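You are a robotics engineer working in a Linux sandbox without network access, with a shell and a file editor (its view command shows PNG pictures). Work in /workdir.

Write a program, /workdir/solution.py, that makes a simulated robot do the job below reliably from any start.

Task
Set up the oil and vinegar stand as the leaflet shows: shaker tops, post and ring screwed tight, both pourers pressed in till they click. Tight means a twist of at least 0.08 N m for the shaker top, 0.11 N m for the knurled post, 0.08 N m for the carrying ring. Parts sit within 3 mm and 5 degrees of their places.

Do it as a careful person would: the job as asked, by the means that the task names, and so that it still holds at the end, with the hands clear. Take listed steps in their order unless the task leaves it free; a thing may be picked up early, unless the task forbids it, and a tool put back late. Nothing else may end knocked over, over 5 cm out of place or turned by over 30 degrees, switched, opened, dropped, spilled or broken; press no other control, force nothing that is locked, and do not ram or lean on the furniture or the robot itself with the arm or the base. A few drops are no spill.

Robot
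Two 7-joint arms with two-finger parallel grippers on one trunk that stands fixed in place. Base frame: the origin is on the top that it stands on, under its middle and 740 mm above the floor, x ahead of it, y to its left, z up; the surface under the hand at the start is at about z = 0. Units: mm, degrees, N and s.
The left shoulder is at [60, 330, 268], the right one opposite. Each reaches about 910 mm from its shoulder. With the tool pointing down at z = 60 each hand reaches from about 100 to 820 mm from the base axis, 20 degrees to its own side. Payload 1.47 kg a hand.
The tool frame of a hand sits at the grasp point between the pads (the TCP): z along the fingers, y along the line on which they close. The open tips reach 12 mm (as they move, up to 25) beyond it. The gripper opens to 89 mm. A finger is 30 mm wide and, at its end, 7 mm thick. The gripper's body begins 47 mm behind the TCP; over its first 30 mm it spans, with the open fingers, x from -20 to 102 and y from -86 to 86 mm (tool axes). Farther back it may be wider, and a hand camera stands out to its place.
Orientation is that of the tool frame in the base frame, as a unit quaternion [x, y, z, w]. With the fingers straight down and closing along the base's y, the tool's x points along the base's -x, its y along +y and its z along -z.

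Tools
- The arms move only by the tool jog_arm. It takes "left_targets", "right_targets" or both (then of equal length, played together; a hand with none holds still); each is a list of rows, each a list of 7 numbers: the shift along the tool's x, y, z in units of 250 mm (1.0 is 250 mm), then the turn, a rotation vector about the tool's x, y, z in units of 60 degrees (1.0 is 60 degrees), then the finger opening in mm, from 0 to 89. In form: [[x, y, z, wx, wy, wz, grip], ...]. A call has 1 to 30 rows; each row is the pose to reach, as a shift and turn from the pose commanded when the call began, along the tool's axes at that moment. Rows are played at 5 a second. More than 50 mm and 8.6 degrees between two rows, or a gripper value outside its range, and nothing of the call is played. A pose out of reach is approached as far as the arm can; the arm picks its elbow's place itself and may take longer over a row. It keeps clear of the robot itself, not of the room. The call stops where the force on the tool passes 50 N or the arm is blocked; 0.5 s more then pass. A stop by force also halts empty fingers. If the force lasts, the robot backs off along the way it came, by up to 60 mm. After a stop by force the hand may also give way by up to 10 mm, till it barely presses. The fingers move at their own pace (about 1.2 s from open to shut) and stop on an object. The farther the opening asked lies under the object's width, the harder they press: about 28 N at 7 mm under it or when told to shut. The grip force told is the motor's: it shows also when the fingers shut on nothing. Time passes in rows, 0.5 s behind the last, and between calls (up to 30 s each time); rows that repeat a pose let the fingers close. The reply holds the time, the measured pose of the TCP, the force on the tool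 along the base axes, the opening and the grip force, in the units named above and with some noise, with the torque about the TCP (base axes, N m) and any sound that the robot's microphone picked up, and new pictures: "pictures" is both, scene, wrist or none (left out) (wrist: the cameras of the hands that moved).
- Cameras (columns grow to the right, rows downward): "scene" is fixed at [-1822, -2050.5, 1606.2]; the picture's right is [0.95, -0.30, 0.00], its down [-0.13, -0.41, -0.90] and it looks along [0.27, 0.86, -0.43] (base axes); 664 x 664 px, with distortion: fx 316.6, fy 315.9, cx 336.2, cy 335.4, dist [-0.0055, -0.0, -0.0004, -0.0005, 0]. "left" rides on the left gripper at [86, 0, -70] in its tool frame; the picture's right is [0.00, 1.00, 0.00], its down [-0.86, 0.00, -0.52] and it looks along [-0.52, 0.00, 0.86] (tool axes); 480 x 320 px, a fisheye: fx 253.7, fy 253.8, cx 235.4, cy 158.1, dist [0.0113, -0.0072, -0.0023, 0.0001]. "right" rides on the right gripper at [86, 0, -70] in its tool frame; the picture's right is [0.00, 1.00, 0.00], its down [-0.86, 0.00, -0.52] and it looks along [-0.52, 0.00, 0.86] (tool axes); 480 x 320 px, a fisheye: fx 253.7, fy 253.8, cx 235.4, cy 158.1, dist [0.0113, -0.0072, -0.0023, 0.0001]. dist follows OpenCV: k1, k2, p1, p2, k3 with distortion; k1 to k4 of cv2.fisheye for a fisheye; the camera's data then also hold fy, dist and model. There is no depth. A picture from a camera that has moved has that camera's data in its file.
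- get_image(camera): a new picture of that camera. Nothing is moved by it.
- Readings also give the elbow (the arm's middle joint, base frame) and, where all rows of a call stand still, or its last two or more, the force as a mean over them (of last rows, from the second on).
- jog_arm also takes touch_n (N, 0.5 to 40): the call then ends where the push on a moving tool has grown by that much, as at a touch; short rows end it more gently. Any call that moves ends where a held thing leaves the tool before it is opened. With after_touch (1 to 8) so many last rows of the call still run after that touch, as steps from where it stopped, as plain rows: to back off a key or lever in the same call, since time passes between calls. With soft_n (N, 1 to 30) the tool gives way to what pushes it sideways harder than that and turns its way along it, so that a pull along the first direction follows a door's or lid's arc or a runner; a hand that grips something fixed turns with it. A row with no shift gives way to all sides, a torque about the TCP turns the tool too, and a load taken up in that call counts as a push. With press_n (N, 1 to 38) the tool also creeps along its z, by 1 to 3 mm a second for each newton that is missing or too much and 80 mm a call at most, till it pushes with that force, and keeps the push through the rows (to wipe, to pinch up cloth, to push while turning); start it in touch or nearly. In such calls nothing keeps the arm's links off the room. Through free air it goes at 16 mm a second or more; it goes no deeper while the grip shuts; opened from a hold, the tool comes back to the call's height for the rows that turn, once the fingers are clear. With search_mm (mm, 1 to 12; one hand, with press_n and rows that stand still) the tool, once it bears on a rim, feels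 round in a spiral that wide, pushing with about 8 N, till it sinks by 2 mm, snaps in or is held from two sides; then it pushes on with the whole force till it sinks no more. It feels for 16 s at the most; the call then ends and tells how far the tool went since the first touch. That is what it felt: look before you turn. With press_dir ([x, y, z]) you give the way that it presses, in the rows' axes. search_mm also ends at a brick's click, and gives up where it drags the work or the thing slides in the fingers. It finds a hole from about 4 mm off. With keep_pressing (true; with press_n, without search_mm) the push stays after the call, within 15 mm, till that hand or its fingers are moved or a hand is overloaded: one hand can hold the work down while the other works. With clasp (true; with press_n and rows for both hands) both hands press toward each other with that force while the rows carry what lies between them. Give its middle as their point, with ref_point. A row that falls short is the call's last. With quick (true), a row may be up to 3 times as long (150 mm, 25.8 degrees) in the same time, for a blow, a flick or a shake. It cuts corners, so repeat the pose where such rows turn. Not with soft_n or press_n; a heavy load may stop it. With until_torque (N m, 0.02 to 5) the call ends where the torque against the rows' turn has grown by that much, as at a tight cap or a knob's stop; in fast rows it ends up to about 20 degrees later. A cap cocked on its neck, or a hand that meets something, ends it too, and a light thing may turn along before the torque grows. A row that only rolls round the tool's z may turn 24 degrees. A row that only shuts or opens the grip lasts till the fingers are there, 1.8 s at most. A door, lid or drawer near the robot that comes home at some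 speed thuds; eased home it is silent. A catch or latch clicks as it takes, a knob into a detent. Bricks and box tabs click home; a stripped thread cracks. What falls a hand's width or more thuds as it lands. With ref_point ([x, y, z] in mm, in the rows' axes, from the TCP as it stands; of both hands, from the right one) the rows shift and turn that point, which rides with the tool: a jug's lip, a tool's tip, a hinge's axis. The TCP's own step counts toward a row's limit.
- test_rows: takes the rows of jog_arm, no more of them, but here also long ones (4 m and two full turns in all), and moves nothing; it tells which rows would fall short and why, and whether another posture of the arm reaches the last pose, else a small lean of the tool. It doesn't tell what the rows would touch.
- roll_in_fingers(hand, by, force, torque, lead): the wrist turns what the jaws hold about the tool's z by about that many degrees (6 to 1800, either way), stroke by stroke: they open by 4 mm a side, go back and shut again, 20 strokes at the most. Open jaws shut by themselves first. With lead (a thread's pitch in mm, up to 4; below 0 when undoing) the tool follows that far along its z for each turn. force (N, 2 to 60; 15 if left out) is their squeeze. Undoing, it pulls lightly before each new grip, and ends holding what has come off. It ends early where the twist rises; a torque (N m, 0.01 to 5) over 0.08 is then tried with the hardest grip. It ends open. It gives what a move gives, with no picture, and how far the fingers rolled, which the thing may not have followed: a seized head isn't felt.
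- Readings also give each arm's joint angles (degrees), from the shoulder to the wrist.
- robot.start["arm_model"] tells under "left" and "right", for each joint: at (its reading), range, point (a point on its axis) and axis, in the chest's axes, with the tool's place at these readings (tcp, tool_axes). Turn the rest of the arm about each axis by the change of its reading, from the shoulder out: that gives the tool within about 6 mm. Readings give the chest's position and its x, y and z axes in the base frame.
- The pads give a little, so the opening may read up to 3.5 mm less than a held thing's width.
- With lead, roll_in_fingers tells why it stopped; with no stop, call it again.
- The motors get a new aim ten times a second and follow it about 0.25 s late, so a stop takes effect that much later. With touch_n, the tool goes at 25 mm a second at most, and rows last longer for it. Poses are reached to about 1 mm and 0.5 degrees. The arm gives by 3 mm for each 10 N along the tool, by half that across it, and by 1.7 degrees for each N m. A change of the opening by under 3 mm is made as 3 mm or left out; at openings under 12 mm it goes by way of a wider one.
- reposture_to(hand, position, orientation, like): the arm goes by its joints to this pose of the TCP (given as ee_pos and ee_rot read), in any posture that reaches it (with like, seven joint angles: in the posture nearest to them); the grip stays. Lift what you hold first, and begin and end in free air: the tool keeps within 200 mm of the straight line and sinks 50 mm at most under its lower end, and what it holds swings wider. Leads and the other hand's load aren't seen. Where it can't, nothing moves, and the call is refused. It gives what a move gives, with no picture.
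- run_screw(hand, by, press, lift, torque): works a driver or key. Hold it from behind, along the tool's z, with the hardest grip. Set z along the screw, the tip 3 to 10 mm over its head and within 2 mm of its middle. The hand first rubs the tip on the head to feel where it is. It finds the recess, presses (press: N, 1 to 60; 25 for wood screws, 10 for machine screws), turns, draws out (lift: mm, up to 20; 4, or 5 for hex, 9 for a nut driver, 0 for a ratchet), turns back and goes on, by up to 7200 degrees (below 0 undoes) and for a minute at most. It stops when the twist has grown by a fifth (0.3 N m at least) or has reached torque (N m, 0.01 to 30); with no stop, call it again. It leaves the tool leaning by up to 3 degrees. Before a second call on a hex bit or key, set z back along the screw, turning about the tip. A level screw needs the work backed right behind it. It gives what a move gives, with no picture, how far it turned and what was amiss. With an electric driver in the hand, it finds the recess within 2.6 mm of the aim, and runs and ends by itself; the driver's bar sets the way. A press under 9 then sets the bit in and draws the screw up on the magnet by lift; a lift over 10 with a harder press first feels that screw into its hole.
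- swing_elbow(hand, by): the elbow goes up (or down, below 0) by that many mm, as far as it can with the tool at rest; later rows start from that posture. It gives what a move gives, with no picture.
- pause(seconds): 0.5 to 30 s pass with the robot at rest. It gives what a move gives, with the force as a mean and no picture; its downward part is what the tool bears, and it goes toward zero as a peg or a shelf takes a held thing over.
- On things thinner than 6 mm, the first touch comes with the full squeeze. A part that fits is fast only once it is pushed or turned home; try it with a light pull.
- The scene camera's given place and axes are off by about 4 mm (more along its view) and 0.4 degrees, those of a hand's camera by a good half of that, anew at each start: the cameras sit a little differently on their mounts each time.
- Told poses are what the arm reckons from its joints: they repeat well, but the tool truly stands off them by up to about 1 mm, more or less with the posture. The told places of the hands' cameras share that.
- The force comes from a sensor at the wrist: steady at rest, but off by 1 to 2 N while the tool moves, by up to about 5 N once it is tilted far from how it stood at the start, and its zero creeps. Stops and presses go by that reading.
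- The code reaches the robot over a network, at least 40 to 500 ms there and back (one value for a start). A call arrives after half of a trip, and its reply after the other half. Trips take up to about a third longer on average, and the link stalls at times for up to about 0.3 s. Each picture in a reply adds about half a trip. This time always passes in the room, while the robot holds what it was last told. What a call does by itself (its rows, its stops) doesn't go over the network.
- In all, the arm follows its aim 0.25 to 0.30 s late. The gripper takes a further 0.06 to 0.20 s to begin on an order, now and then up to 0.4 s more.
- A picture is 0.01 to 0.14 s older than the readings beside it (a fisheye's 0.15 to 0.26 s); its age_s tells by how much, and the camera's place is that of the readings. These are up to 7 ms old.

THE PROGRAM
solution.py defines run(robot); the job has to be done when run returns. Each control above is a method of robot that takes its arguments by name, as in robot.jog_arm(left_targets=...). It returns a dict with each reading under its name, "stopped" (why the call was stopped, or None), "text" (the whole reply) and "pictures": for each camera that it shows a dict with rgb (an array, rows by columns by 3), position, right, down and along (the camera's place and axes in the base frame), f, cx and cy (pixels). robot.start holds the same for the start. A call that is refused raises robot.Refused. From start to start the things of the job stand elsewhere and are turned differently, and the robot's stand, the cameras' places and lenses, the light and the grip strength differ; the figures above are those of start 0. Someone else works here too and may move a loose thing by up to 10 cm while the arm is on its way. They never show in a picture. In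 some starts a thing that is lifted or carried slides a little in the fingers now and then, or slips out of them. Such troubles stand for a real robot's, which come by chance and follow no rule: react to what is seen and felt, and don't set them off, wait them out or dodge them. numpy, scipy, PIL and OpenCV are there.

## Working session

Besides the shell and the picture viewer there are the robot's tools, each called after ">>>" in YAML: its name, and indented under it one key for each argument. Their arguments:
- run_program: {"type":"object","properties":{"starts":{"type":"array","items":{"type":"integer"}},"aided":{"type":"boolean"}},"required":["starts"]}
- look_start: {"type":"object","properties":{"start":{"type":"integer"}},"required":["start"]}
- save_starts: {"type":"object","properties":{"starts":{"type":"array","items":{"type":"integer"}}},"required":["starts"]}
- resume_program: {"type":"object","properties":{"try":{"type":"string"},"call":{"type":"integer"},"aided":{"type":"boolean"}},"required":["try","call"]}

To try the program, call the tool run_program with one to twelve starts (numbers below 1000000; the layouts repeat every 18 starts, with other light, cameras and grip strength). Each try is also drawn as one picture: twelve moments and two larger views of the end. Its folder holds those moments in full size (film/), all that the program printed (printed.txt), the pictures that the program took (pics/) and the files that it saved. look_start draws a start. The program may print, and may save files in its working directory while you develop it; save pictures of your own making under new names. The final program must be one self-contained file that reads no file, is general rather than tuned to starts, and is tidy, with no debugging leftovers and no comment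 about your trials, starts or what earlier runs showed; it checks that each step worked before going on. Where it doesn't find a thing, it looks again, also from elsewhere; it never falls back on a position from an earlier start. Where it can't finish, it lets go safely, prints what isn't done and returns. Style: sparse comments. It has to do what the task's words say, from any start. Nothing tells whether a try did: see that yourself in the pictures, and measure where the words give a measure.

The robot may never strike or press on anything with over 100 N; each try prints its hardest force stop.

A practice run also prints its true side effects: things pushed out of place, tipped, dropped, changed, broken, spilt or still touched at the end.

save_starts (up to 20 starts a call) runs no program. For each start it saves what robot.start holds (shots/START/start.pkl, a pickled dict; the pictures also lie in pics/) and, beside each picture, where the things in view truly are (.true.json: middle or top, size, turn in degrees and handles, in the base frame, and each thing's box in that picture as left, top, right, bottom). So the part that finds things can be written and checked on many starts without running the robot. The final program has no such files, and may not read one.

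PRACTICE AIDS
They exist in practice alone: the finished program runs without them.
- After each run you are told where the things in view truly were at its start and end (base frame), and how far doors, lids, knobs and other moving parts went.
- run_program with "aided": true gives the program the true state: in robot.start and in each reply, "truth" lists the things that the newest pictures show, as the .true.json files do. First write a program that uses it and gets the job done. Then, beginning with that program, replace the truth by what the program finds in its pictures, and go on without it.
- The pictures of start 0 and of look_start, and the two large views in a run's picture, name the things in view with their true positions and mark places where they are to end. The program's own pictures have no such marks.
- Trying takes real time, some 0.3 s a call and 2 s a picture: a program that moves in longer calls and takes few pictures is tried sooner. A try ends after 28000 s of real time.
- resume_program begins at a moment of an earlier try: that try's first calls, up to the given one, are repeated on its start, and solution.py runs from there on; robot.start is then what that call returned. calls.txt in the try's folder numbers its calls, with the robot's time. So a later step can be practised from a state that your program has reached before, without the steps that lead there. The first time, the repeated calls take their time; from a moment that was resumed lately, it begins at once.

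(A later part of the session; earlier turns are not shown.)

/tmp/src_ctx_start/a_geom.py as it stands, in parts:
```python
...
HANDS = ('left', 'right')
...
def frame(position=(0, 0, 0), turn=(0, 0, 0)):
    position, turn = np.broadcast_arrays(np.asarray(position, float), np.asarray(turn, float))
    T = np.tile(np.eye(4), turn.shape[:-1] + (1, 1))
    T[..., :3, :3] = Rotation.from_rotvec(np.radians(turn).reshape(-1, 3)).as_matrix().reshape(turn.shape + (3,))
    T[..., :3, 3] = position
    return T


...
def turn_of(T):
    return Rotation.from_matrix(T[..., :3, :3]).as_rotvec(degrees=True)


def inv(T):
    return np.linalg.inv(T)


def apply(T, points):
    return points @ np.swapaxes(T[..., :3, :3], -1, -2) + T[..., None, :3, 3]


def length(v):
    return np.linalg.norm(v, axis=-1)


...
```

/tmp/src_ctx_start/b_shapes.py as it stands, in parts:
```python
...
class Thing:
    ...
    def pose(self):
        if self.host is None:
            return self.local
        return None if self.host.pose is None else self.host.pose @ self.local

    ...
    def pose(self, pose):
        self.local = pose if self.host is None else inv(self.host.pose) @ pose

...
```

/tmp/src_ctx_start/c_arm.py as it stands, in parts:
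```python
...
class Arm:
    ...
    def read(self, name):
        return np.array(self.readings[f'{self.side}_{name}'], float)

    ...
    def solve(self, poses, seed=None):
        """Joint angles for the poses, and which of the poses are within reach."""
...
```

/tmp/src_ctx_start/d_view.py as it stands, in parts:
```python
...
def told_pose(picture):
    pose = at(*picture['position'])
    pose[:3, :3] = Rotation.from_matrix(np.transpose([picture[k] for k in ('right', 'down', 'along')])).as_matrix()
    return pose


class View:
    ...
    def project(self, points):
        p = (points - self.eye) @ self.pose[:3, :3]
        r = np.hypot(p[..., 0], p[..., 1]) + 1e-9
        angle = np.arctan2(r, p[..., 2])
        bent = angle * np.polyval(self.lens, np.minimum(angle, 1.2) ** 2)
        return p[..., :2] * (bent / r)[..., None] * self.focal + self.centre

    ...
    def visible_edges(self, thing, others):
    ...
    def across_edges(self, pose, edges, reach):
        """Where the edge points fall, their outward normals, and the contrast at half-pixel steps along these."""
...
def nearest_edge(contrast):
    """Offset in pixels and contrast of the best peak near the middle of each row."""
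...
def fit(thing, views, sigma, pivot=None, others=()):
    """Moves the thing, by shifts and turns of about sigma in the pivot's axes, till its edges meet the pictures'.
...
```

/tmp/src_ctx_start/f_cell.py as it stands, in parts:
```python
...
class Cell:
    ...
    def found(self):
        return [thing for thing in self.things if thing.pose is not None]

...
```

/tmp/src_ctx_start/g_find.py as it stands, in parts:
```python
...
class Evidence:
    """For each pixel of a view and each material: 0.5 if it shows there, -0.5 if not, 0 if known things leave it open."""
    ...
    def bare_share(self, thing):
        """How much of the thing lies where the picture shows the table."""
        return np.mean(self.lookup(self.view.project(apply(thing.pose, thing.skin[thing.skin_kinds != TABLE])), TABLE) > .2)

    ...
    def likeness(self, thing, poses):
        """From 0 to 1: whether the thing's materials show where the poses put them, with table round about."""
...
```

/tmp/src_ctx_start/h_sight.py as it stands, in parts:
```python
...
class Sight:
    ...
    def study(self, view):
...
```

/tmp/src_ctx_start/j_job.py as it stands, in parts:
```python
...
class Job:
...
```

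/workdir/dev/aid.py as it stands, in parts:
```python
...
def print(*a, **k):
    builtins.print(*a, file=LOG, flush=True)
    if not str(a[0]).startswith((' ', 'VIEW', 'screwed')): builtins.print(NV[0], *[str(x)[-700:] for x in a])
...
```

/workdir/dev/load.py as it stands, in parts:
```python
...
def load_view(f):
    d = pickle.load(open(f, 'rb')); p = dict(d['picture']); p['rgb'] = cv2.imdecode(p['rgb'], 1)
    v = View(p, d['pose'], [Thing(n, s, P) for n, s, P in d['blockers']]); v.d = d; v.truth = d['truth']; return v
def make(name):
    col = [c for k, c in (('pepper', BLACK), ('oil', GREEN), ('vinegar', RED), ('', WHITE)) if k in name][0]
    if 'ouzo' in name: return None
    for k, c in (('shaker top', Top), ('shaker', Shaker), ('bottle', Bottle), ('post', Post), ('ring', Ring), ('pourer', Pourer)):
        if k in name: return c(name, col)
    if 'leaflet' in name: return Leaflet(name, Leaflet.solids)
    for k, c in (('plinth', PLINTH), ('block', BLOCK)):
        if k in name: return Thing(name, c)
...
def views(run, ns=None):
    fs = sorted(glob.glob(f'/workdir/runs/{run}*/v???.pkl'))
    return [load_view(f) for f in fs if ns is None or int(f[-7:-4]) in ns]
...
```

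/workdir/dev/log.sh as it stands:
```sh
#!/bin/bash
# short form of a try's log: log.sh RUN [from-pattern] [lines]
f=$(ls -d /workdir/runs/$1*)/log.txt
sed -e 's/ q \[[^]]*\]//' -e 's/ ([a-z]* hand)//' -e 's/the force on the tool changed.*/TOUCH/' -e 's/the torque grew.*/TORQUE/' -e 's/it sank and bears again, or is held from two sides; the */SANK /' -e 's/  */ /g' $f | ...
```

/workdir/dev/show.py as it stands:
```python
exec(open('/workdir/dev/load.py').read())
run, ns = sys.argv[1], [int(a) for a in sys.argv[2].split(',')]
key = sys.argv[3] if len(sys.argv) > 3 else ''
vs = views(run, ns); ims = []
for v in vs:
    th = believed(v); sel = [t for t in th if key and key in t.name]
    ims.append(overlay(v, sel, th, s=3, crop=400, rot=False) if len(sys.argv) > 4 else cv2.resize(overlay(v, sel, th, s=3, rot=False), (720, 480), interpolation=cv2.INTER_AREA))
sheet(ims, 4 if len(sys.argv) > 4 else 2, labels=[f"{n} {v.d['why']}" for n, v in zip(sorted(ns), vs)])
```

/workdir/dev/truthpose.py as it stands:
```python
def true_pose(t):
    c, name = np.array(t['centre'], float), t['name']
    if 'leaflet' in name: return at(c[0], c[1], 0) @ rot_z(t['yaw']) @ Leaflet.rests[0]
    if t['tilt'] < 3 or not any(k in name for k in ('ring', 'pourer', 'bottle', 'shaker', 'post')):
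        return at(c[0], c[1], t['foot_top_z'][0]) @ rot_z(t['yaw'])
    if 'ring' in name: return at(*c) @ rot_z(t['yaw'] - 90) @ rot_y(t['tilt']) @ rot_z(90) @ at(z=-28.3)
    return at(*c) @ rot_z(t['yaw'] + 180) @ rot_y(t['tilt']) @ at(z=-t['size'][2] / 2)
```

View /tmp/m.png

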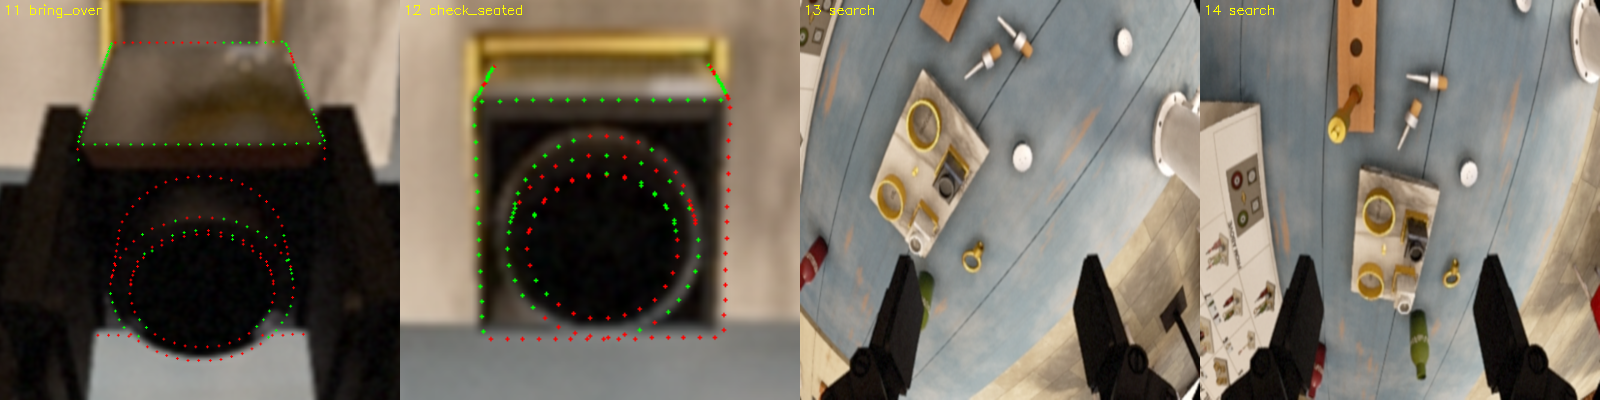

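```bash
cd /workdir && grep -n "cal " runs/030_start3/log.txt; grep -n -B3 -A3 -E "VIEW 3[6-9]|VIEW 40" runs/030_start3/log.txt | cut -c1-170; python dev/show.py 030_start3 37,38,39,40 plinth
```

```text
1:    cal 0.64 [ 1.6  0.  -2.2]
2:    cal 0.63 [-1.9 -4.2 -0.7]
9:    cal 0.66 [ 1.6 -0.  -2.1]
14:    cal 0.63 [-1.8 -4.2 -0.8]
23:    cal 0.65 [ 1.6 -0.  -2.1]
28:    cal 0.64 [ 1.4 -0.  -2. ]
31:    cal 0.65 [ 1.4 -0.  -2. ]
282-  413 r rep  [176.8 -35.  140.9] q [ 46   1  -2 137  35  78 -54] w 40.7 F [-0.2  0.2 -1.2] Tz 0.01  
283-  415 r rep  [248.8 -12.7 217.1] q [  19   20    2  129   62  108 -124] w 40.7 F [-0.3  0.2 -1.1] Tz 0.00  
284-  416 r rep  [330.1  35.1 208.5] q [  19   33    2  114   72  109 -149] w 40.7 F [-0.2  0.  -0.9] Tz -0.03  
285:VIEW 36 bring_over right cpu 27
286-    fit carrying ring 0.69 moved [-0.7  0.1 -0.2] [-0.4  0.5  0. ] truth [317.0, 48.0, 207.0] -134.0 1 err [-0.3  0.4  0.9]
287-    fit plinth 0.76 moved [-3.   2.1  0. ] [ 0.   0.  -0.1] truth [304.0, 48.0, 20.0] -89.0 0 err [-1.6  2.4 59.8]
288-    fit knurled post 0.58 moved [0.2 0.1 0. ] [ 0.  0. -0.] truth [316.0, 48.0, 90.0] -60.0 0 err [-1.6  2.6 -0.2]
--
291-  422 r jog11 {'touch_n': 5} [328.4  36.9 184.7] q [  19   37    3  113   71  108 -152] w 40.7 F [ 0.2 -0.4  0. ] Tz 0.00 row 9 (right hand): the force on the tool ch
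292-  423 r jog1  [328.4  36.9 184.7] q [  19   36    3  113   71  108 -151] w 50.4 F [ 0.   0.2 -0.3] Tz 0.02  
293-  425 r jog3  [370.8  -4.2 176.9] q [  14   41    1  106   67  113 -150] w 50.4 F [-0.2  0.1 -0.5] Tz -0.02  
294:VIEW 37 check_seated right cpu 27
295-    fit plinth 0.82 moved [-0.2 -0.1 -0.1] [0.  0.  0.2] truth [304.0, 48.0, 20.0] -89.0 0 err [-1.8  2.4 65.9]
296-    fit carrying ring 0.82 moved [ 0.1 -0.2  0.4] [0.  0.1 0.1] truth [316.0, 48.0, 183.0] -134.0 0 err [-1.6  2.3 -0.8]
297-  428 r jog1  [370.7  -4.1 176.8] q [  14   41    1  106   67  113 -150] w 55.6 F [-0.3  0.1 -0.6] Tz -0.02  
298-  429 r rep  [401.1 -16.6 280. ] q [  23    8    0  106   41   89 -165] w 55.6 F [-0.2  0.2 -0.4] Tz 0.01  
299-  431 r rep  [314.5  51.3 270.8] q [  54   -3    2  114    0   70 -170] w 55.6 F [ 0.4  0.9 -0.3] Tz 0.01  
300:VIEW 38 reach_down right cpu 28
301-    fit plinth 0.75 moved [ 1.1 -4.2 -0.2] [ 0.   0.  -0.1] truth [304.0, 48.0, 20.0] -89.0 0 err [-0.7 -1.8 65.8]
302-    fit carrying ring 0.73 moved [-0.   0.9  0. ] [ 0.   0.  -1.1] truth [316.0, 48.0, 183.0] -134.0 0 err [-0.7 -0.8 -1.4]
303-  433 r jog1  [315.1  47.  255.6] q [  54   -4    2  117    0   67 -169] w 55.6 F [-0.1  0.3 -0.5] Tz -0.01  
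--
315-  455 r jog2  [314.6  47.6 254.9] q [ 49  -4   7 116   1  67 -38] w 19.2 F [-0.3  0.2 -0.6] Tz 0.00  
316-  457 r jog1  [314.7  47.7 254.9] q [ 49  -4   7 116   1  67 -38] w 56.4 F [-0.3  0.2 -0.5] Tz 0.00  
317-  458 r rep  [314.6  47.9 270.7] q [ 49  -4   7 114   1  70 -39] w 56.4 F [-0.3  0.2 -0.6] Tz -0.01  
318:VIEW 39 reach_down right cpu 28
319-    fit plinth 0.77 moved [ 0.3  4.8 -0.2] [ 0.  0. -0.] truth [304.0, 48.0, 20.0] -89.0 0 err [-0.5  3.  65.8]
320-    fit carrying ring 0.66 moved [0.1 0.1 0. ] [ 0.   0.  -0.7] truth [316.0, 48.0, 183.0] 94.0 0 err [-0.4  4.1 -1.4]
321-  460 r jog1  [315.7  52.5 256.2] q [ 49  -3   7 115   0  68 -38] w 56.4 F [-0.2  0.1 -0.3] Tz 0.01  
--
344-  512 r jog26 {'until_torque': 0.2} [318.7  50.9 206.3] q [ 32   0  24 121   0  59 139] w 6.9 F [ 0.5 -0.4 -0.2] Tz 0.27 row 22 (right hand): the torque grew by the a
345-  513 r jog1  [318.6  51.  206.2] q [ 32   0  24 121   0  59 139] w 56.0 F [-0.2  0.1 -0.3] Tz -0.01  
346-  515 r jog3  [318.4  50.6 266.5] q [ 31  -4  24 114   1  69 138] w 56.0 F [ 0.  -0.1 -0.2] Tz -0.01  
347:VIEW 40 check_seated right cpu 29
348-    fit plinth 0.75 moved [ 4.1 -3.1 -0.2] [0.  0.  1.6] truth [307.0, 51.0, 20.0] -87.0 0 err [ 0.7 -3.1 63.8]
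349-    fit carrying ring 0.73 moved [-0.6  0.   0.4] [ 0.1 -0.2 -1.8] truth [319.0, 51.0, 179.0] 98.0 0 err [-0.  -1.7 -0.9]
350-screwed carrying ring 1076.2294125565481
```

View /tmp/m.png

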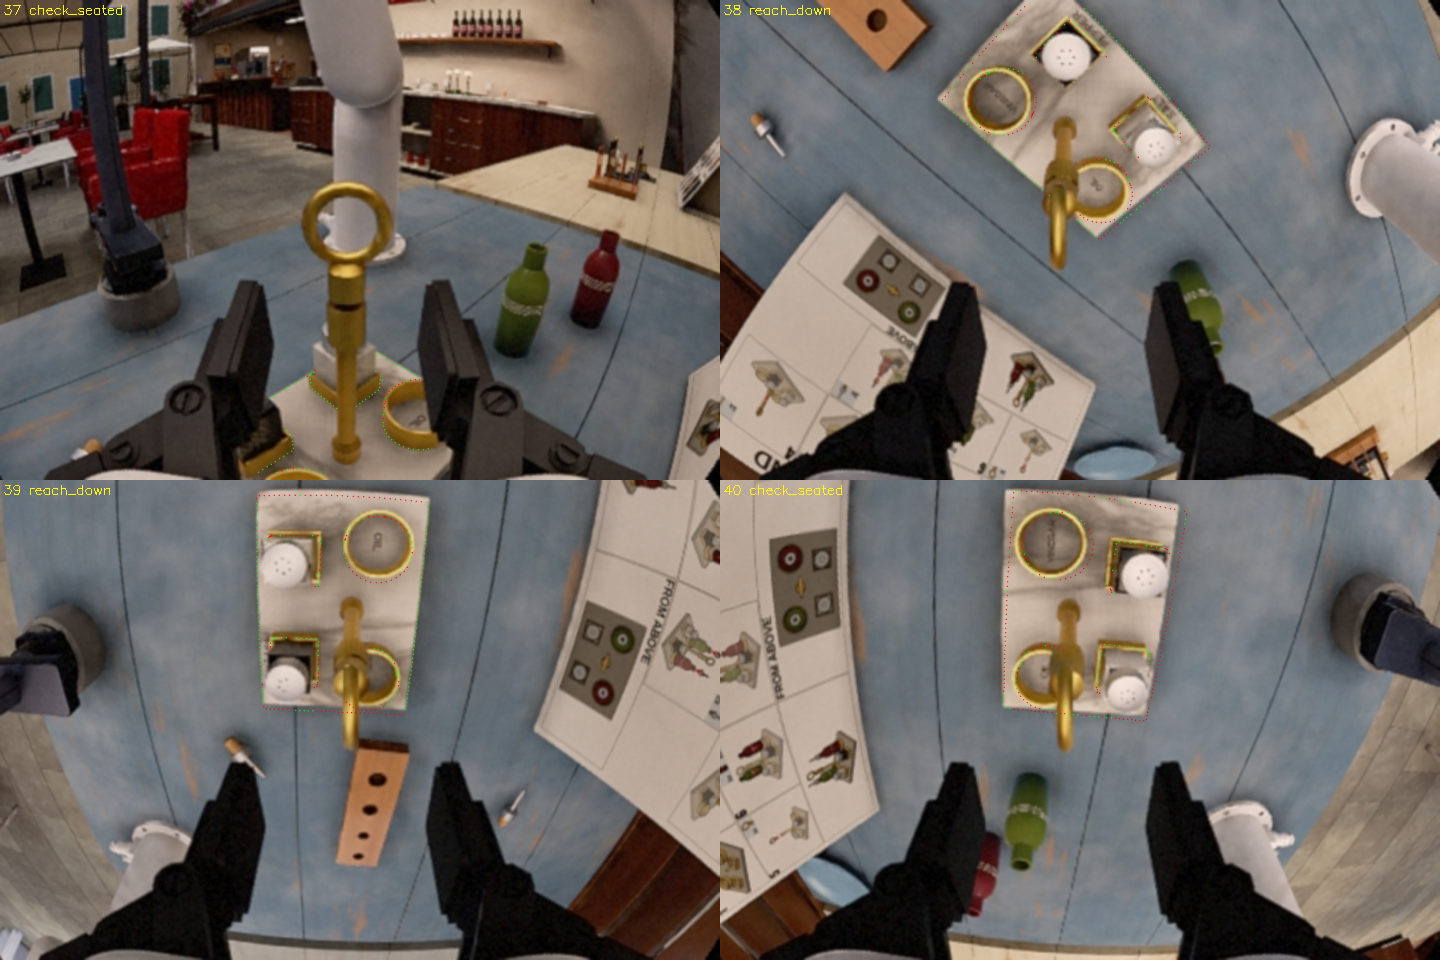

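```bash
cd /workdir && cat > dev/cal.py <<'EOF'
exec(open('/workdir/dev/load.py').read())
exec(open('/workdir/dev/truthpose.py').read())
def gn(items, x0=np.zeros(6), sigma=np.array([3,3,4,.4,.4,.4]), n=8):
    # items: (view, thing); correction D in camera frame applied to every view
    x = np.zeros(6); base = [v.pose.copy() for v, _ in items]
    E = [v.visible_edges(t, v.others.get(t.name, [])) for v, t in items]
    for it in range(n):
        A = np.diag(1 / sigma ** 2); b = -x / sigma ** 2
        for (v, t), P, e in zip(items, base, E):
            if len(e) < 20: continue
            v.pose = P @ frame(x[:3], x[3:]); uv, nn, c = v.across_edges(t.pose, e, 4); off, st = nearest_edge(c)
            J = []
            for k in range(6):
                d = x.copy(); d[k] += .01; v.pose = P @ frame(d[:3], d[3:]); J.append(np.sum((v.project(apply(t.pose, e[:, :3])) - uv) * nn, 1) / .01)
            J = np.array(J).T; w = st / (st + 15) / (1 + (off / (2 if it < 4 else .7)) ** 2) ** 2 * .1
            A = A + (J.T * w) @ J; b = b + (J.T * w) @ off
        x = x + np.linalg.solve(A, b)
    for (v, t), P in zip(items, base): v.pose = P
    return x, np.sqrt(np.diag(np.linalg.inv(A)))
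for run in sys.argv[1:]:
  for folder in sorted(glob.glob(f'/workdir/runs/{run}*')):
    vs = views(os.path.basename(folder) + '/')if False else [load_view(f) for f in sorted(glob.glob(folder + '/v???.pkl'))]
    for side in HANDS:
        items = []; errs = []
        for v in vs:
            if v.d['side'] != side: continue
            ts = []
            for t in v.truth:
                th = make(t['name'])
                if th is None: continue
                th.pose = true_pose(t); ts.append(th)
            v.others = {t.name: [o for o in ts if o is not t] for t in ts}
            for t in ts:
                if 'plinth' in t.name and length(t.middle - v.eye) < 480:
                    items.append((v, t)); p = t.pose.copy(); s = fit(t, [v], [3, 3, 0, 0, 0, 1], others=v.others[t.name])
                    if s > .55: errs.append(np.r_[(t.pose - p)[:3, 3] @ v.d['tcp'][:3, :3], length(t.middle - v.eye), v.d['tcp'][2, 2]])
                    t.pose = p
        if len(items) < 3: continue
        x, s = gn(items); errs = np.array(errs); v = items[-1][0]
        told = inv(told_pose(v.d['picture'])) @ v.pose
        print(os.path.basename(folder), side, len(items), 'fingers', told[:3, 3], turn_of(told), 'resid', x, 'err(tool)', errs[errs[:, 4] < -.9].mean(0)[:4], errs[errs[:, 4] < -.9].std(0)[:2])
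EOF
cat dev/truthpose.py | head -3; time python dev/cal.py 030 024 028 029 2>&1 | grep -v Warn
```

```text
def true_pose(t):
    c, name = np.array(t['centre'], float), t['name']
    if 'leaflet' in name: return at(c[0], c[1], 0) @ rot_z(t['yaw']) @ Leaflet.rests[0]
030_start0 left 36 fingers [ 1.83 -0.56  1.65] [0.15 0.12 0.18] resid [-0.05  0.45 -0.43 -0.1   0.28 -0.13] err(tool) [  0.63  -0.89  -0.01 256.88] [0.66 0.67]
030_start0 right 11 fingers [ 2.27 -1.85  0.32] [0.09 0.15 0.29] resid [ 0.64  0.47 -1.04 -0.1   0.04 -0.03] err(tool) [  0.57  -0.73   0.01 280.5 ] [0.48 0.67]
030_start1 left 58 fingers [-1.92  0.28  4.45] [ 0.11 -0.02  0.27] resid [-0.16  0.81 -0.7   0.02  0.21  0.08] err(tool) [  0.37  -1.21   0.05 328.48] [0.86 0.8 ]
030_start1 right 21 fingers [ 2.77  0.11 -1.88] [ 0.1   0.04 -0.09] resid [-0.37  0.5  -0.56 -0.12  0.07  0.04] err(tool) [  0.85   0.02  -0.08 357.22] [0.93 0.84]
030_start2 left 12 fingers [-1.76 -0.53  4.92] [0.02 0.   0.03] resid [ 0.35  0.76  0.06 -0.02  0.03  0.16] err(tool) [  0.72  -0.62   0.01 281.25] [0.23 0.35]
030_start3 left 32 fingers [0.07 0.81 2.47] [ 0.03  0.08 -0.03] resid [ 0.78  0.35 -0.48 -0.14 -0.23  0.06] err(tool) [  0.91   0.32  -0.06 291.67] [0.5  0.54]
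030_start3 right 18 fingers [ 4.01 -1.87 -0.37] [ 0.05  0.18 -0.02] resid [-0.66 -0.43  0.18 -0.48  0.19  0.05] err(tool) [  1.88  -0.3    0.01 252.28] [0.87 0.42]
024_start0 left 29 fingers [ 1.43 -0.5   1.49] [0.   0.16 0.02] resid [-0.05  0.33 -0.15 -0.07  0.24 -0.07] err(tool) [  0.53  -0.92  -0.02 254.57] [0.6  0.62]
024_start0 right 10 fingers [ 2.08 -1.13 -0.24] [0.19 0.21 0.25] resid [ 0.28  0.85 -0.9   0.04  0.16 -0.04] err(tool) [  0.73  -1.31  -0.05 364.29] [0.69 0.53]
024_start1 left 7 fingers [-2.3   0.37  4.  ] [0.11 0.03 0.25] resid [-0.32 -0.23 -0.44 -0.02  0.2  -0.31] err(tool) [ -0.16  -0.56   0.07 239.63] [1.21 0.56]
024_start1 right 20 fingers [ 2.61 -0.14 -2.01] [ 0.09  0.1  -0.04] resid [-0.09  0.26 -0.31 -0.12  0.07  0.01] err(tool) [  0.85  -0.29  -0.06 279.73] [0.5  0.38]
024_start2 left 40 fingers [-1.27 -0.29  4.44] [-0.02  0.07  0.06] resid [ 0.32 -0.84  0.39 -0.35  0.03  0.09] err(tool) [  0.75  -0.49   0.04 260.31] [0.62 0.32]
024_start2 right 22 fingers [ 0.26 -1.68 -0.82] [-0.02  0.07  0.14] resid [-0.34 -0.58 -0.06 -0.38  0.18 -0.18] err(tool) [  1.24  -0.54   0.02 291.83] [0.84 0.7 ]
024_start3 left 19 fingers [-0.42  0.92  2.2 ] [-0.07 -0.04 -0.  ] resid [-0.12 -0.04 -0.36 -0.09 -0.05 -0.07] err(tool) [  0.47   0.58  -0.   273.22] [0.33 0.52]
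024_start3 right 11 fingers [ 4.17 -1.18 -0.49] [-0.01  0.16  0.18] resid [-0.14 -0.53  0.39 -0.47  0.11  0.  ] err(tool) [  2.5   -0.5   -0.25 313.38] [1.27 0.3 ]
028_start10 right 8 fingers [ 5.32  0.32 -3.79] [ 0.16 -0.1  -0.16] resid [-0.39 -0.05  0.53 -0.23  0.01  0.07] err(tool) [  2.     0.12  -0.29 419.54] [0.55 0.11]
028_start11 right 7 fingers [ 1.   -1.8   5.52] [-0.02  0.07 -0.28] resid [ 0.95  0.25  2.14 -0.06 -0.09 -0.14] err(tool) [  1.23  -0.13  -0.18 426.03] [0.55 0.4 ]
028_start12 right 9 fingers [ 0.97 -1.19  0.81] [ 0.   -0.19  0.01] resid [-0.06 -0.16  0.99 -0.17  0.35 -0.1 ] err(tool) [  1.41  -2.38  -0.16 387.94] [0.63 0.72]
028_start13 right 7 fingers [ 0.95 -3.01  0.73] [ 0.21 -0.09 -0.01] resid [-0.3   1.36 -0.09 -0.09  0.08 -0.15] err(tool) [  2.27  -0.32  -0.46 425.5 ] [0.86 0.32]
028_start14 right 8 fingers [-0.6   0.31 -2.31] [-0.04  0.05  0.1 ] resid [ 0.29 -0.73  1.65 -0.25 -0.03 -0.12] err(tool) [  1.65   0.63  -0.35 371.95] [0.82 0.38]
028_start15 right 9 fingers [-0.63 -1.14 -1.27] [0.31 0.02 0.05] resid [ 0.28  0.36  0.55 -0.26 -0.03 -0.06] err(tool) [  2.49  -0.16  -0.42 396.19] [0.71 0.32]
028_start4 right 4 fingers [-0.01 -1.5  -1.14] [ 0.01 -0.04 -0.23] resid [ 0.38  0.91  0.59  0.02  0.07 -0.06] err(tool) [  0.95  -0.97  -0.23 451.49] [0.31 0.33]
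028_start5 right 9 fingers [ 2.49 -1.64 -4.47] [-0.05 -0.1  -0.01] resid [-0.07  0.48  0.97 -0.16  0.22  0.13] err(tool) [  2.06  -1.55  -0.18 382.67] [0.73 0.46]
028_start6 right 9 fingers [ 0.49  0.17 -0.5 ] [0.21 0.04 0.06] resid [ 0.82 -0.83  0.51 -0.34  0.08 -0.06] err(tool) [  1.53  -1.21  -0.14 394.28] [0.77 0.48]
028_start7 right 7 fingers [ 1.2  -2.64  4.43] [-0.1  -0.01 -0.09] resid [ 0.51 -0.18  0.34 -0.15 -0.01  0.03] err(tool) [  1.17  -0.52  -0.23 418.2 ] [0.5  0.23]
028_start8 right 5 fingers [ 2.24 -0.67  4.17] [0.32 0.   0.07] resid [ 0.04  0.59  1.53 -0.22 -0.02  0.01] err(tool) [  2.89   0.07  -0.4  412.97] [0.55 0.18]
028_start9 right 9 fingers [ 1.11 -1.53 -0.11] [0.1  0.21 0.19] resid [ 0.77  0.07  0.08 -0.08 -0.07  0.02] err(tool) [  0.82  -0.35  -0.15 386.61] [0.63 0.36]
029_start23 left 4 fingers [-2.05 -0.71 -0.28] [-0.01  0.11 -0.1 ] resid [ 0.65  0.48 -1.96 -0.03 -0.04  0.09] err(tool) [  0.23  -0.36   0.08 384.37] [1.02 0.76]
029_start30 right 3 fingers [ 0.94 -0.72 -0.78] [0.07 0.04 0.05] resid [ 0.38  0.74  0.47 -0.03  0.14 -0.09] err(tool) [  1.18  -1.47  -0.02 436.52] [0.09 0.33]
real	0m36.459s
user	1m2.047s
sys	0m0.636s
```

```bash
cd /workdir && dev/log.sh 030_start1 "" 60 | grep -v cal; python dev/show.py 030_start1 1,2,3,4 leaflet
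```

```text
 1 l jog1 [385.4 72.4 340.3] w 88.8 F [ 0.3 0. -0.2] Tz -0.01 
 2 r jog1 [ 444.9 -266.4 340. ] w 88.8 F [-0.2 0. -0.4] Tz 0.00 
 4 l rep [385. 85.9 329.4] w 88.8 F [-0.2 -0.2 0.6] Tz -0.03 
 6 l rep [369.1 234.9 414.2] w 88.8 F [ 0. -0.2 0. ] Tz -0.03 
 8 l rep [290.7 338.7 458.7] w 88.8 F [ 0.2 -0.2 -0.1] Tz -0.02 
 10 l rep [290.2 330. 401.5] w 88.8 F [-0.1 0.1 -0.3] Tz 0.01 
VIEW 1 fold_arms left cpu 0
 13 r rep [ 359.6 -287.9 399.9] w 88.8 F [-0.4 0.5 -0.1] Tz 0.02 
 16 r rep [ 303.6 -335.8 386.3] w 88.8 F [-0.3 0.4 -0.3] Tz 0.00 
 18 r rep [ 289.9 -330.3 401.4] w 88.8 F [ 0.4 -0.2 0.4] Tz 0.00 
VIEW 2 fold_arms right cpu 0
 found plinth [ 323.3 -102.4 20.1] truth [322.0, -102.0, 20.0] -45.0 0 err [ 1.3 -0.4 0.1]
 found oil bottle [ 30. 148.2 58. ] truth [27.0, 148.0, 58.0] -20.0 0 err [ 3. 0.2 -0. ]
 found vinegar bottle [144.2 48.2 58. ] truth [143.0, 48.0, 58.0] -103.0 0 err [1.2 0.2 0. ]
 found salt shaker [242.8 57.8 28.5] truth [241.0, 56.0, 29.0] -151.0 0 err [ 1.8 1.8 -0.5]
 found pepper shaker [200.6 109.5 28.5] truth [199.0, 108.0, 29.0] -60.0 0 err [ 1.6 1.5 -0.5]
 found pourer [430.6 -17.7 11. ] truth [430.0, -17.0, 11.0] -145.0 90 err [ 0.6 -0.7 0. ]
 23 r jog1 [ 289.9 -330.3 401.4] w 88.8 F [ 0.3 0. -0.2] Tz -0.01 
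 25 l rep [419.1 266.6 487.3] w 88.8 F [ 0.1 0. -0.2] Tz 0.00 
 27 r rep [ 357.6 -138.4 375.1] w 88.8 F [ 0.2 -0.2 0.3] Tz 0.00 
 29 r rep [249.4 101.2 305.2] w 88.8 F [-0.4 0.3 -0.4] Tz 0.00 
VIEW 3 search right cpu 3
 found leaflet [557.8 120.5 102.5] truth [474.0, 191.0, 133.0] -51.0 0 err [ 68.2 -83.6 0. ]
BAD FIND leaflet [557.8 120.5 102.5] truth [474.0, 191.0, 133.0] -51.0 0 err [ 68.2 -83.6 0. ]
 33 r rep [208.3 58.6 306.7] w 88.8 F [ 0.2 -0.7 -0.2] Tz 0.04 
VIEW 4 search right cpu 4
 found pourer [ 395.3 -335.3 11. ] truth [395.0, -336.0, 11.0] 12.0 90 err [ 0.3 0.7 -0. ]
 found shaker top [ 367.4 -251.7 8.5] truth [366.0, -253.0, 9.0] -34.0 0 err [ 1.4 1.3 -0.5]
 39 r rep [352.6 -57.6 273.5] w 88.8 F [-0.2 -0.1 -0.2] Tz 0.00 
 41 r rep [ 429.1 -216.3 247.1] w 88.8 F [-0.2 0.2 0. ] Tz -0.01 
VIEW 5 search right cpu 5
 found block [ 531. -227.3 10. ] truth [530.0, -229.0, 10.0] -54.0 0 err [ 1. 1.7 -0. ]
 found knurled post [ 495.1 -180. 74.7] truth [495.0, -181.0, 75.0] -54.0 0 err [ 0.1 1. -0.3]
 found carrying ring [ 208. -195.7 6.7] truth [208.0, -196.0, 7.0] -142.0 98 err [-0. 0.3 -0.3]
 46 r rep [ 551.8 -323.2 261.5] w 88.8 F [-0.6 0.4 0.5] Tz 0.00 
 48 r rep [ 606.5 -481.6 222.7] w 88.8 F [-0.6 0.4 -0.3] Tz 0.01 
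VIEW 6 search right cpu 6
 52 l jog1 [418.7 266.9 487.3] w 88.8 F [ 0.1 0. -0.1] Tz -0.01 
 53 r rep [ 443.8 -627.9 383.4] w 88.8 F [-1.1 0.1 -0.5] Tz -0.02 
 56 r rep [ 244. -645.1 487.4] w 88.8 F [-0.1 0.5 -0.1] Tz 0.00 
 58 l rep [219.3 215. 432.1] w 88.8 F [ 0.2 -0.1 -0.1] Tz 0.01 
 REFUSED reposture_to [ 35. -46. 1. 120. -0. 109. -11.] [ 64. -79. 0. 151. -2. 112. -21.] [104. 259. 303.]
reposture_to was refused: it found no way there; nothing moved
 64 l rep [149.3 207. 289.5] w 88.8 F [ 0. -0.1 0. ] Tz 0.01 
VIEW 7 search left cpu 7
 68 l rep [ 66.5 171.5 290.6] w 88.8 F [ 0.4 -0.3 0. ] Tz 0.00 
VIEW 8 search left cpu 8
 72 l rep [200.3 129.9 309.5] w 88.8 F [-0.3 0.3 0. ] Tz -0.01 
 74 l rep [384.1 217. 293.1] w 88.8 F [-0.5 -0.3 -0.2] Tz 0.00 
VIEW 9 search left cpu 9
```

View /tmp/m.png

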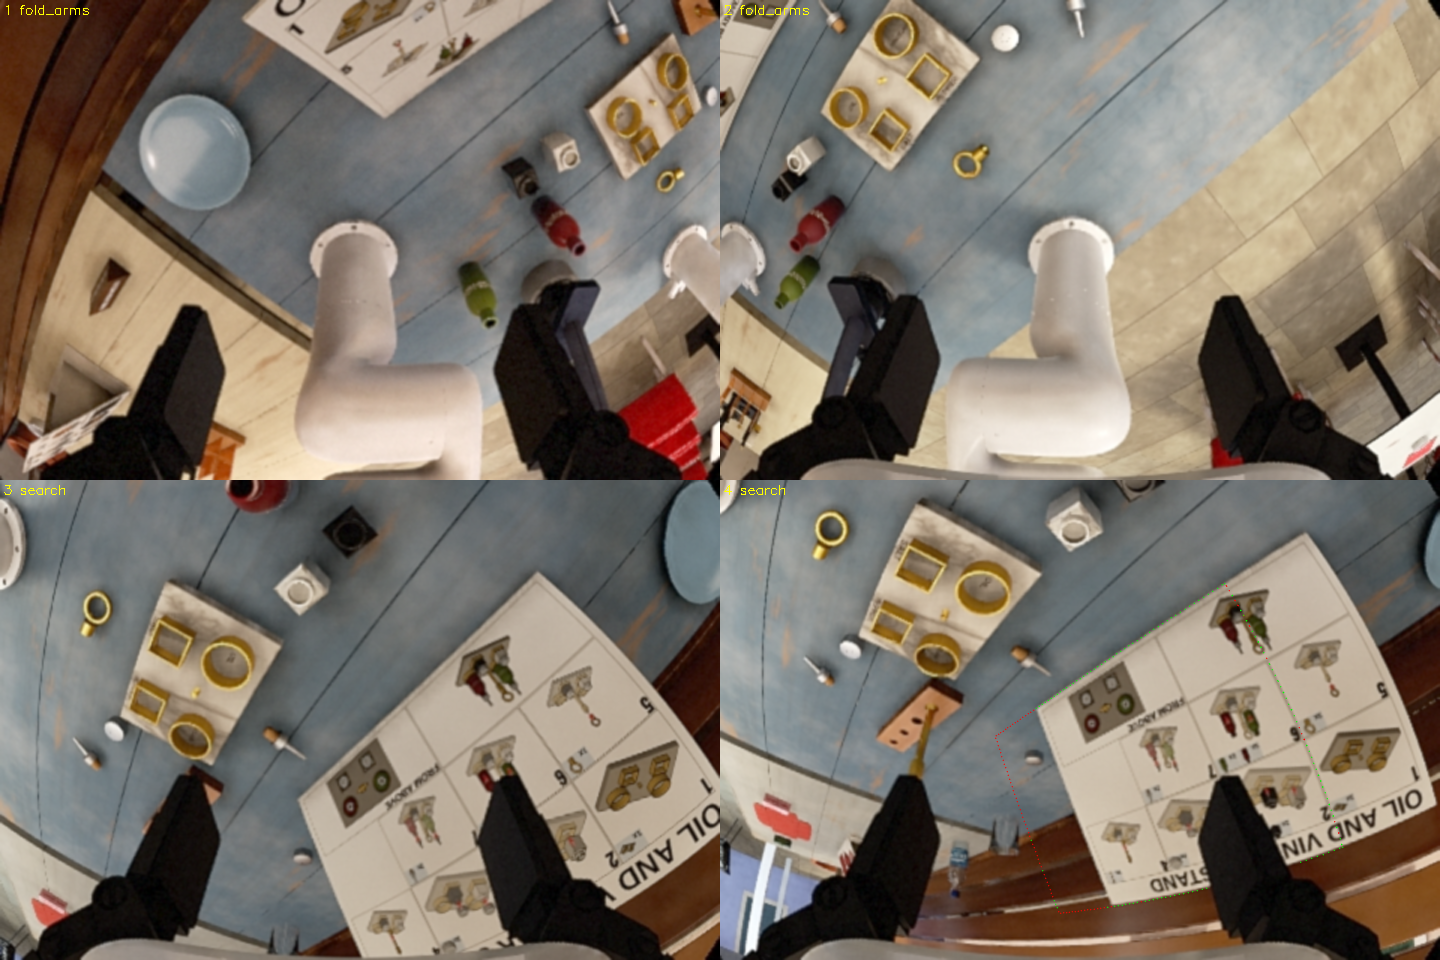

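```bash
cd /workdir && cat dev/replay.py dev/world.py dev/feas.py; ls runs | tr '\n' ' '
```

```text
exec(open('/workdir/dev/load.py').read())
import collections
def cases(runs):
    for r in runs:
        for d in sorted(glob.glob(f'/workdir/runs/{r}*')):
            if not os.path.exists(d + '/fits.pkl'): continue
            cache = {}
            for k, f in enumerate(pickle.load(open(d + '/fits.pkl', 'rb'))):
                if f['view'] not in cache: cache = {f['view']: load_view(f"{d}/v{f['view']:03d}.pkl")}
                v = cache[f['view']]; th = make(f['name']); th.pose = f['before']; oth = []
                for n, P in f['others']: o = make(n); o.pose = P; oth.append(o)
                ts = [t for t in v.truth if th.name in t['name']]
                if ts: yield d[-11:], f, v, th, oth, min(ts, key=lambda t: length(t['centre'] - th.middle))
if __name__ == '__main__':
    if os.environ.get('PATCH'): exec(open(os.environ['PATCH']).read())
    S = collections.defaultdict(list); rng = np.random.default_rng(1); t0 = time.time(); seen = collections.Counter()
    for d, f, v, th, oth, t in cases(sys.argv[1:]):
        key = th.name.replace('shaker top', 'top').split()[0] + ' ' + ('held' if f['held'] else v.d['why'][:5])
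        seen[d, key] += 1
        if length(t['centre'] - th.middle) > 8 or seen[d, key] > 4: continue
        u = fit(th, [v], f['sigma'], f['pivot'], oth); e = th.middle - t['centre']
        a = rng.uniform(0, 6.3); th.pose = at(*(rng.uniform(25, 70) * np.array([np.cos(a), np.sin(a), 0]))) @ f['before']
        w = fit(th, [v], f['sigma'], None, oth) if not f['held'] else 0
        S[key].append([u, length(e[:2]), w])
    for k in sorted(S):
        a = np.array(S[k]); print(f'{k:16s} n {len(a):2d} support min {a[:,0].min():.2f} mean {a[:,0].mean():.2f}  err mean {a[:,1].mean():.2f} max {a[:,1].max():.1f}  absent mean {a[:,2].mean():.2f} max {a[:,2].max():.2f}')
    a = np.vstack(list(S.values())); print('all', a.mean(0), time.time() - t0)
exec(open('/workdir/dev/load.py').read()); exec(open('/workdir/dev/cam.py').read())
exec(open('/workdir/dev/truthpose.py').read())
def layout(s):
    out = []
    for t in truth(s % 18) + truth(s % 18 + 18):
        if not any(o['name'] == t['name'] and length(np.subtract(o['centre'], t['centre'])) < 10 for o in out): out.append(t)
    return out
def cell_for(s):
    st = pickle.load(open(f'/workdir/shots/{s}/start.pkl', 'rb'))
    c = Cell(type('R', (), dict(start=st, Refused=Exception)))
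    for t in layout(s):
        th = make(t['name'])
        if th: th.pose = true_pose(t); c.things.append(th)
    return c
exec(open('/workdir/dev/world.py').read())
for s in map(int, sys.argv[1:]):
    c = cell_for(s); N = lambda k: [t for t in c.things if k in t.name]
    pl = N('plinth')[0]; P = pl.pose
    def setq(a, q): c.readings[a.side + '_joint angles'] = list(q); T = a.forward(np.array([q]))[0][0]; c.readings[a.side + '_ee_pos'] = T[:3, 3]; c.readings[a.side + '_ee_rot'] = Rotation.from_matrix(T[:3, :3]).as_quat()
    c.set_table(P)
    for a in c.arms: setq(a, a.parked)
    tops, pours = N('shaker top'), N('pourer')
    steps = [(N('salt'), at(*SQUARE_SEATS[0], 20)), (N('pepper'), at(*SQUARE_SEATS[1], 20)), (tops[:1], at(*SQUARE_SEATS[0], 68)), (tops[1:], at(*SQUARE_SEATS[1], 68)),
             (N('post'), at(*STUD, 20)), (N('ring'), at(*STUD, 150)), (N('oil'), at(*ROUND_SEATS[0], 20)), (N('vinegar'), at(*ROUND_SEATS[1], 20)),
             (pours[:1], at(*ROUND_SEATS[0], 120)), (pours[1:], at(*ROUND_SEATS[1], 120))]
    line = f'{s} {[a.parked[:2].astype(int).tolist() for a in c.arms]}'
    for parts, seat in steps:
        if not parts: line += ' | -'; continue
        part = parts[0]; seat = P @ seat; t0 = time.time()
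        seats = seat @ rot_z(part.spins); msg = ''
        for leg in range(3):
            plan, goal = c.plan_pick(part, seats, part.holds[:1]), seats; a = c.arms[0]
            try:
                if plan is None: plan, goal = c.plan_detour(part, seats); msg += f' {part.name} DETOUR hold {[h is plan.hold for h in part.holds].index(True)}'
                a = plan.arm; o = c.other(a); setq(o, o.parked); c.readings[a.side + '_width'] = plan.opening; held = inv(part.pose) @ plan.pose
                msg += f' {a.side[0]}{plan.cost:.0f}'
                c.route(a, plan.joints); setq(a, a.solve(at(z=25) @ plan.pose, plan.joints)[0][0]); a.load = part; part.host = a; part.local = inv(held); c.readings[a.side + '_width'] = plan.hold.width
                pp = c.plan_place(a, part, goal, held, plan.hold); c.route(a, pp.joints)
                a.load = part.host = None; part.pose = pp.pose @ inv(held); setq(a, a.solve(pp.pose @ at(z=-60), pp.joints)[0][0])
            except Trouble as e: msg += f' {part.name} FAIL {e}'; a.load = part.host = None; setq(a, a.parked); break
            if goal is seats: break
        part.pose = seat
        if part.finish:
            h = part.finish; r = c.plan_strokes(seat @ h.spot @ pointing_down(0) @ at(z=h.depth - tip_reach(h.width)), 56 if isinstance(part, Ring) else h.width + 12 * bool(part.turns))
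            msg += f'/{r[1][-1] - r[1][0]:.0f}'
        line += ' |' + msg
    print(line, flush=True)
002_start7 003_start3 004_start3 005_start3 006_start3 007_start3 008_start3 009_start3 010_start3 011_start3 012_start3 013_start3 014_start3 015_start3 016_start3 017_start3 019_start3 020_start3 021_start3 022_start3 023_start3 024_start0 024_start1 024_start2 024_start3 025_start3 026_start2 027_start3 028_start10 028_start11 028_start12 028_start13 028_start14 028_start15 028_start4 028_start5 028_start6 028_start7 028_start8 028_start9 029_start16 029_start17 029_start23 029_start24 029_start27 029_start30 030_start0 030_start1 030_start2 030_start3 
```

```bash
cd /workdir && cat > dev/restudy.py <<'EOF'
exec(open('/workdir/dev/load.py').read()); exec(open('/workdir/dev/truthpose.py').read())
if os.environ.get('PATCH'): exec(open(os.environ['PATCH']).read())
def job_for(s):
    st = pickle.load(open(f'/workdir/shots/{s % 18}/start.pkl', 'rb'))
    return Job(type('R', (), dict(start=st, Refused=Exception)))
def err(th, vs):
    ts = [t for v in vs for t in v.truth if th.name in t['name']]
    if not ts: return -1
    return min(length((th.pose - true_pose(t))[:3, 3]) if th.name == 'leaflet' else length((t['centre'] - th.middle)[:2]) for t in ts)
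if __name__ == '__main__':
  for run in sys.argv[1:]:
    for folder in sorted(glob.glob(f'/workdir/runs/{run}*')):
        s = int(folder.split('start')[-1]); job = job_for(s); cell, sight = job.cell, job.sight; t0 = time.time()
        vs = []; line = {}
        for f in sorted(glob.glob(folder + '/v???.pkl'))[:14]:
            v = load_view(f)
            if v.d['why'] in ('pick', 'bring_over'): break
            vs.append(v); v.evidence = Evidence(v, cell.found()); sight.study(v)
            for th in cell.found(): line.setdefault(th, len(vs))
            if len(cell.found()) == len(cell.things): break
        out = [f"{th.name.split()[-1] if th.name != 'shaker top' else 'top'}@{line[th]}:{err(th, vs):.0f}" + '!!!' * int(err(th, vs) > 9) if th in line else th.name + ' MISSING' for th in cell.things]
        print(os.path.basename(folder), len(vs), f'{time.time() - t0:.0f}s', ' '.join(out), flush=True)
EOF
cat > /tmp/p1.py <<'EOF'
_cand = candidates
def candidates(thing, source, evidence, rests, possible):
    r = _cand(thing, source, evidence, rests, possible)
    if thing.name == 'leaflet':
        for p in r:
            thing.pose = p; sc = np.array([e.likeness(thing, p[None])[0] for e in evidence]); vs = [e.view for e, s in zip(evidence, sc) if s > .25]
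            u = fit(thing, vs, [3, 3, 0, 0, 0, .6]) if vs else 0
            print('  cand', p[:2, 3], sc, round(u, 2), [round(e.bare_share(thing), 2) for e in evidence], round(err(thing, [e.view for e in evidence])))
        thing.local = None
    return r
EOF
for i in 1; do PATCH=/tmp/p1.py python dev/restudy.py 030_start1 030_start0; done
```

```text
  cand [ 100.21 -164.43] [0.44 0.43] 0.25 [np.float64(0.08), np.float64(0.23)] 431
  cand [189.42 266.49] [0.44 0.42] 0.17 [np.float64(0.38), np.float64(0.08)] 251
  cand [ 173.72 -235.44] [0.39 0.44] 0.09 [np.float64(0.19), np.float64(0.58)] 433
  cand [385.02  65.75] [0.36 0.35] 0.28 [np.float64(0.19), np.float64(0.04)] 64
  cand [172.76 244.67] [0.47 0.44] 0.18 [np.float64(0.46), np.float64(0.12)] 257
  cand [ 141.45 -104.87] [0.45 0.44] 0.22 [np.float64(0.35), np.float64(0.42)] 350
  cand [403.8  129.72] [0.55 0.29] 0.99 [np.float64(0.0), np.float64(0.0)] 0
  cand [277.76 371.65] [0.45 0.32] 0.21 [np.float64(0.23), np.float64(0.0)] 273
  cand [467.65  45.51] [0.41 0.35 0.55] 0.77 [np.float64(0.0), np.float64(0.0), np.float64(0.23)] 108
  cand [261.2   82.24] [0.38 0.32 0.34] 0.2 [np.float64(0.35), np.float64(0.15), np.float64(0.23)] 142
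  cand [ 509.68 -117.36] [0.18 0.32 0.35] 0.26 [np.float64(0.08), np.float64(0.12), np.float64(0.27)] 267
  cand [ 435.28 -555.87] [0.   0.38 0.46] 0.1 [np.float64(0.0), np.float64(0.31), np.float64(0.15)] 688
030_start1 14 9s plinth@2:1 leaflet@3:108!!! block@5:1 bottle@2:3 bottle@2:1 shaker@2:2 shaker@2:2 post@5:8 ring@5:1 pourer@2:1 pourer@4:1 top@4:2 shaker top MISSING
  cand [ 255.33 -119.83] [0.52 0.37] 0.22 [np.float64(0.23), np.float64(0.35)] -1
  cand [ 154.07 -332.01] [0.34 0.43] 0.18 [np.float64(0.19), np.float64(0.54)] -1
  cand [-42.97  23.95] [0.35 0.41] 0.05 [np.float64(0.35), np.float64(0.23)] -1
  cand [169.07 306.52] [0.36 0.37] 0.15 [np.float64(0.62), np.float64(0.12)] -1
  cand [-24.24   7.4 ] [0.52 0.42] 0.15 [np.float64(0.27), np.float64(0.27)] -1
  cand [ 85.2  139.03] [0.47 0.4 ] 0.2 [np.float64(0.5), np.float64(0.15)] -1
  cand [ 121.24 -336.87] [0.41 0.39] 0.23 [np.float64(0.15), np.float64(0.38)] -1
  cand [270.3  357.28] [0.35 0.37] 0.21 [np.float64(0.5), np.float64(0.15)] -1
  cand [-70.76  -7.1 ] [0.46 0.46 0.28] 0.2 [np.float64(0.31), np.float64(0.19), np.float64(0.23)] -1
  cand [-129.92 -392.96] [0.44 0.34 0.39] 0.17 [np.float64(0.0), np.float64(0.12), np.float64(0.0)] -1
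  cand [ 152.51 -322.18] [0.28 0.44 0.35] 0.15 [np.float64(0.19), np.float64(0.5), np.float64(0.46)] -1
  cand [ 372.27 -487.77] [0.22 0.31 0.4 ] 0.19 [np.float64(0.0), np.float64(0.23), np.float64(0.42)] -1
  cand [ 322.89 -293.48] [0.15 0.26 0.41 0.29] 0.14 [np.float64(0.15), np.float64(0.38), np.float64(0.42), np.float64(0.08)] 276
  cand [ 522.73 -504.04] [0.   0.28 0.28 0.41] 0.26 [np.float64(0.0), np.float64(0.19), np.float64(0.27), np.float64(0.27)] 384
  cand [ 537.51 -126.55] [0.   0.   0.5  0.36] 0.94 [np.float64(0.0), np.float64(0.0), np.float64(0.0), np.float64(0.23)] 4
  cand [ 180.43 -663.96] [0.   0.42 0.16 0.26] 0.28 [np.float64(0.0), np.float64(0.31), np.float64(0.31), np.float64(0.15)] 656
030_start0 4 4s plinth@2:1 leaflet@4:4 block@3:1 bottle@2:4 bottle@2:1 shaker@2:2 shaker@2:1 post@3:2 ring@3:1 pourer@2:3 pourer@3:1 top@3:3 top@3:3
```

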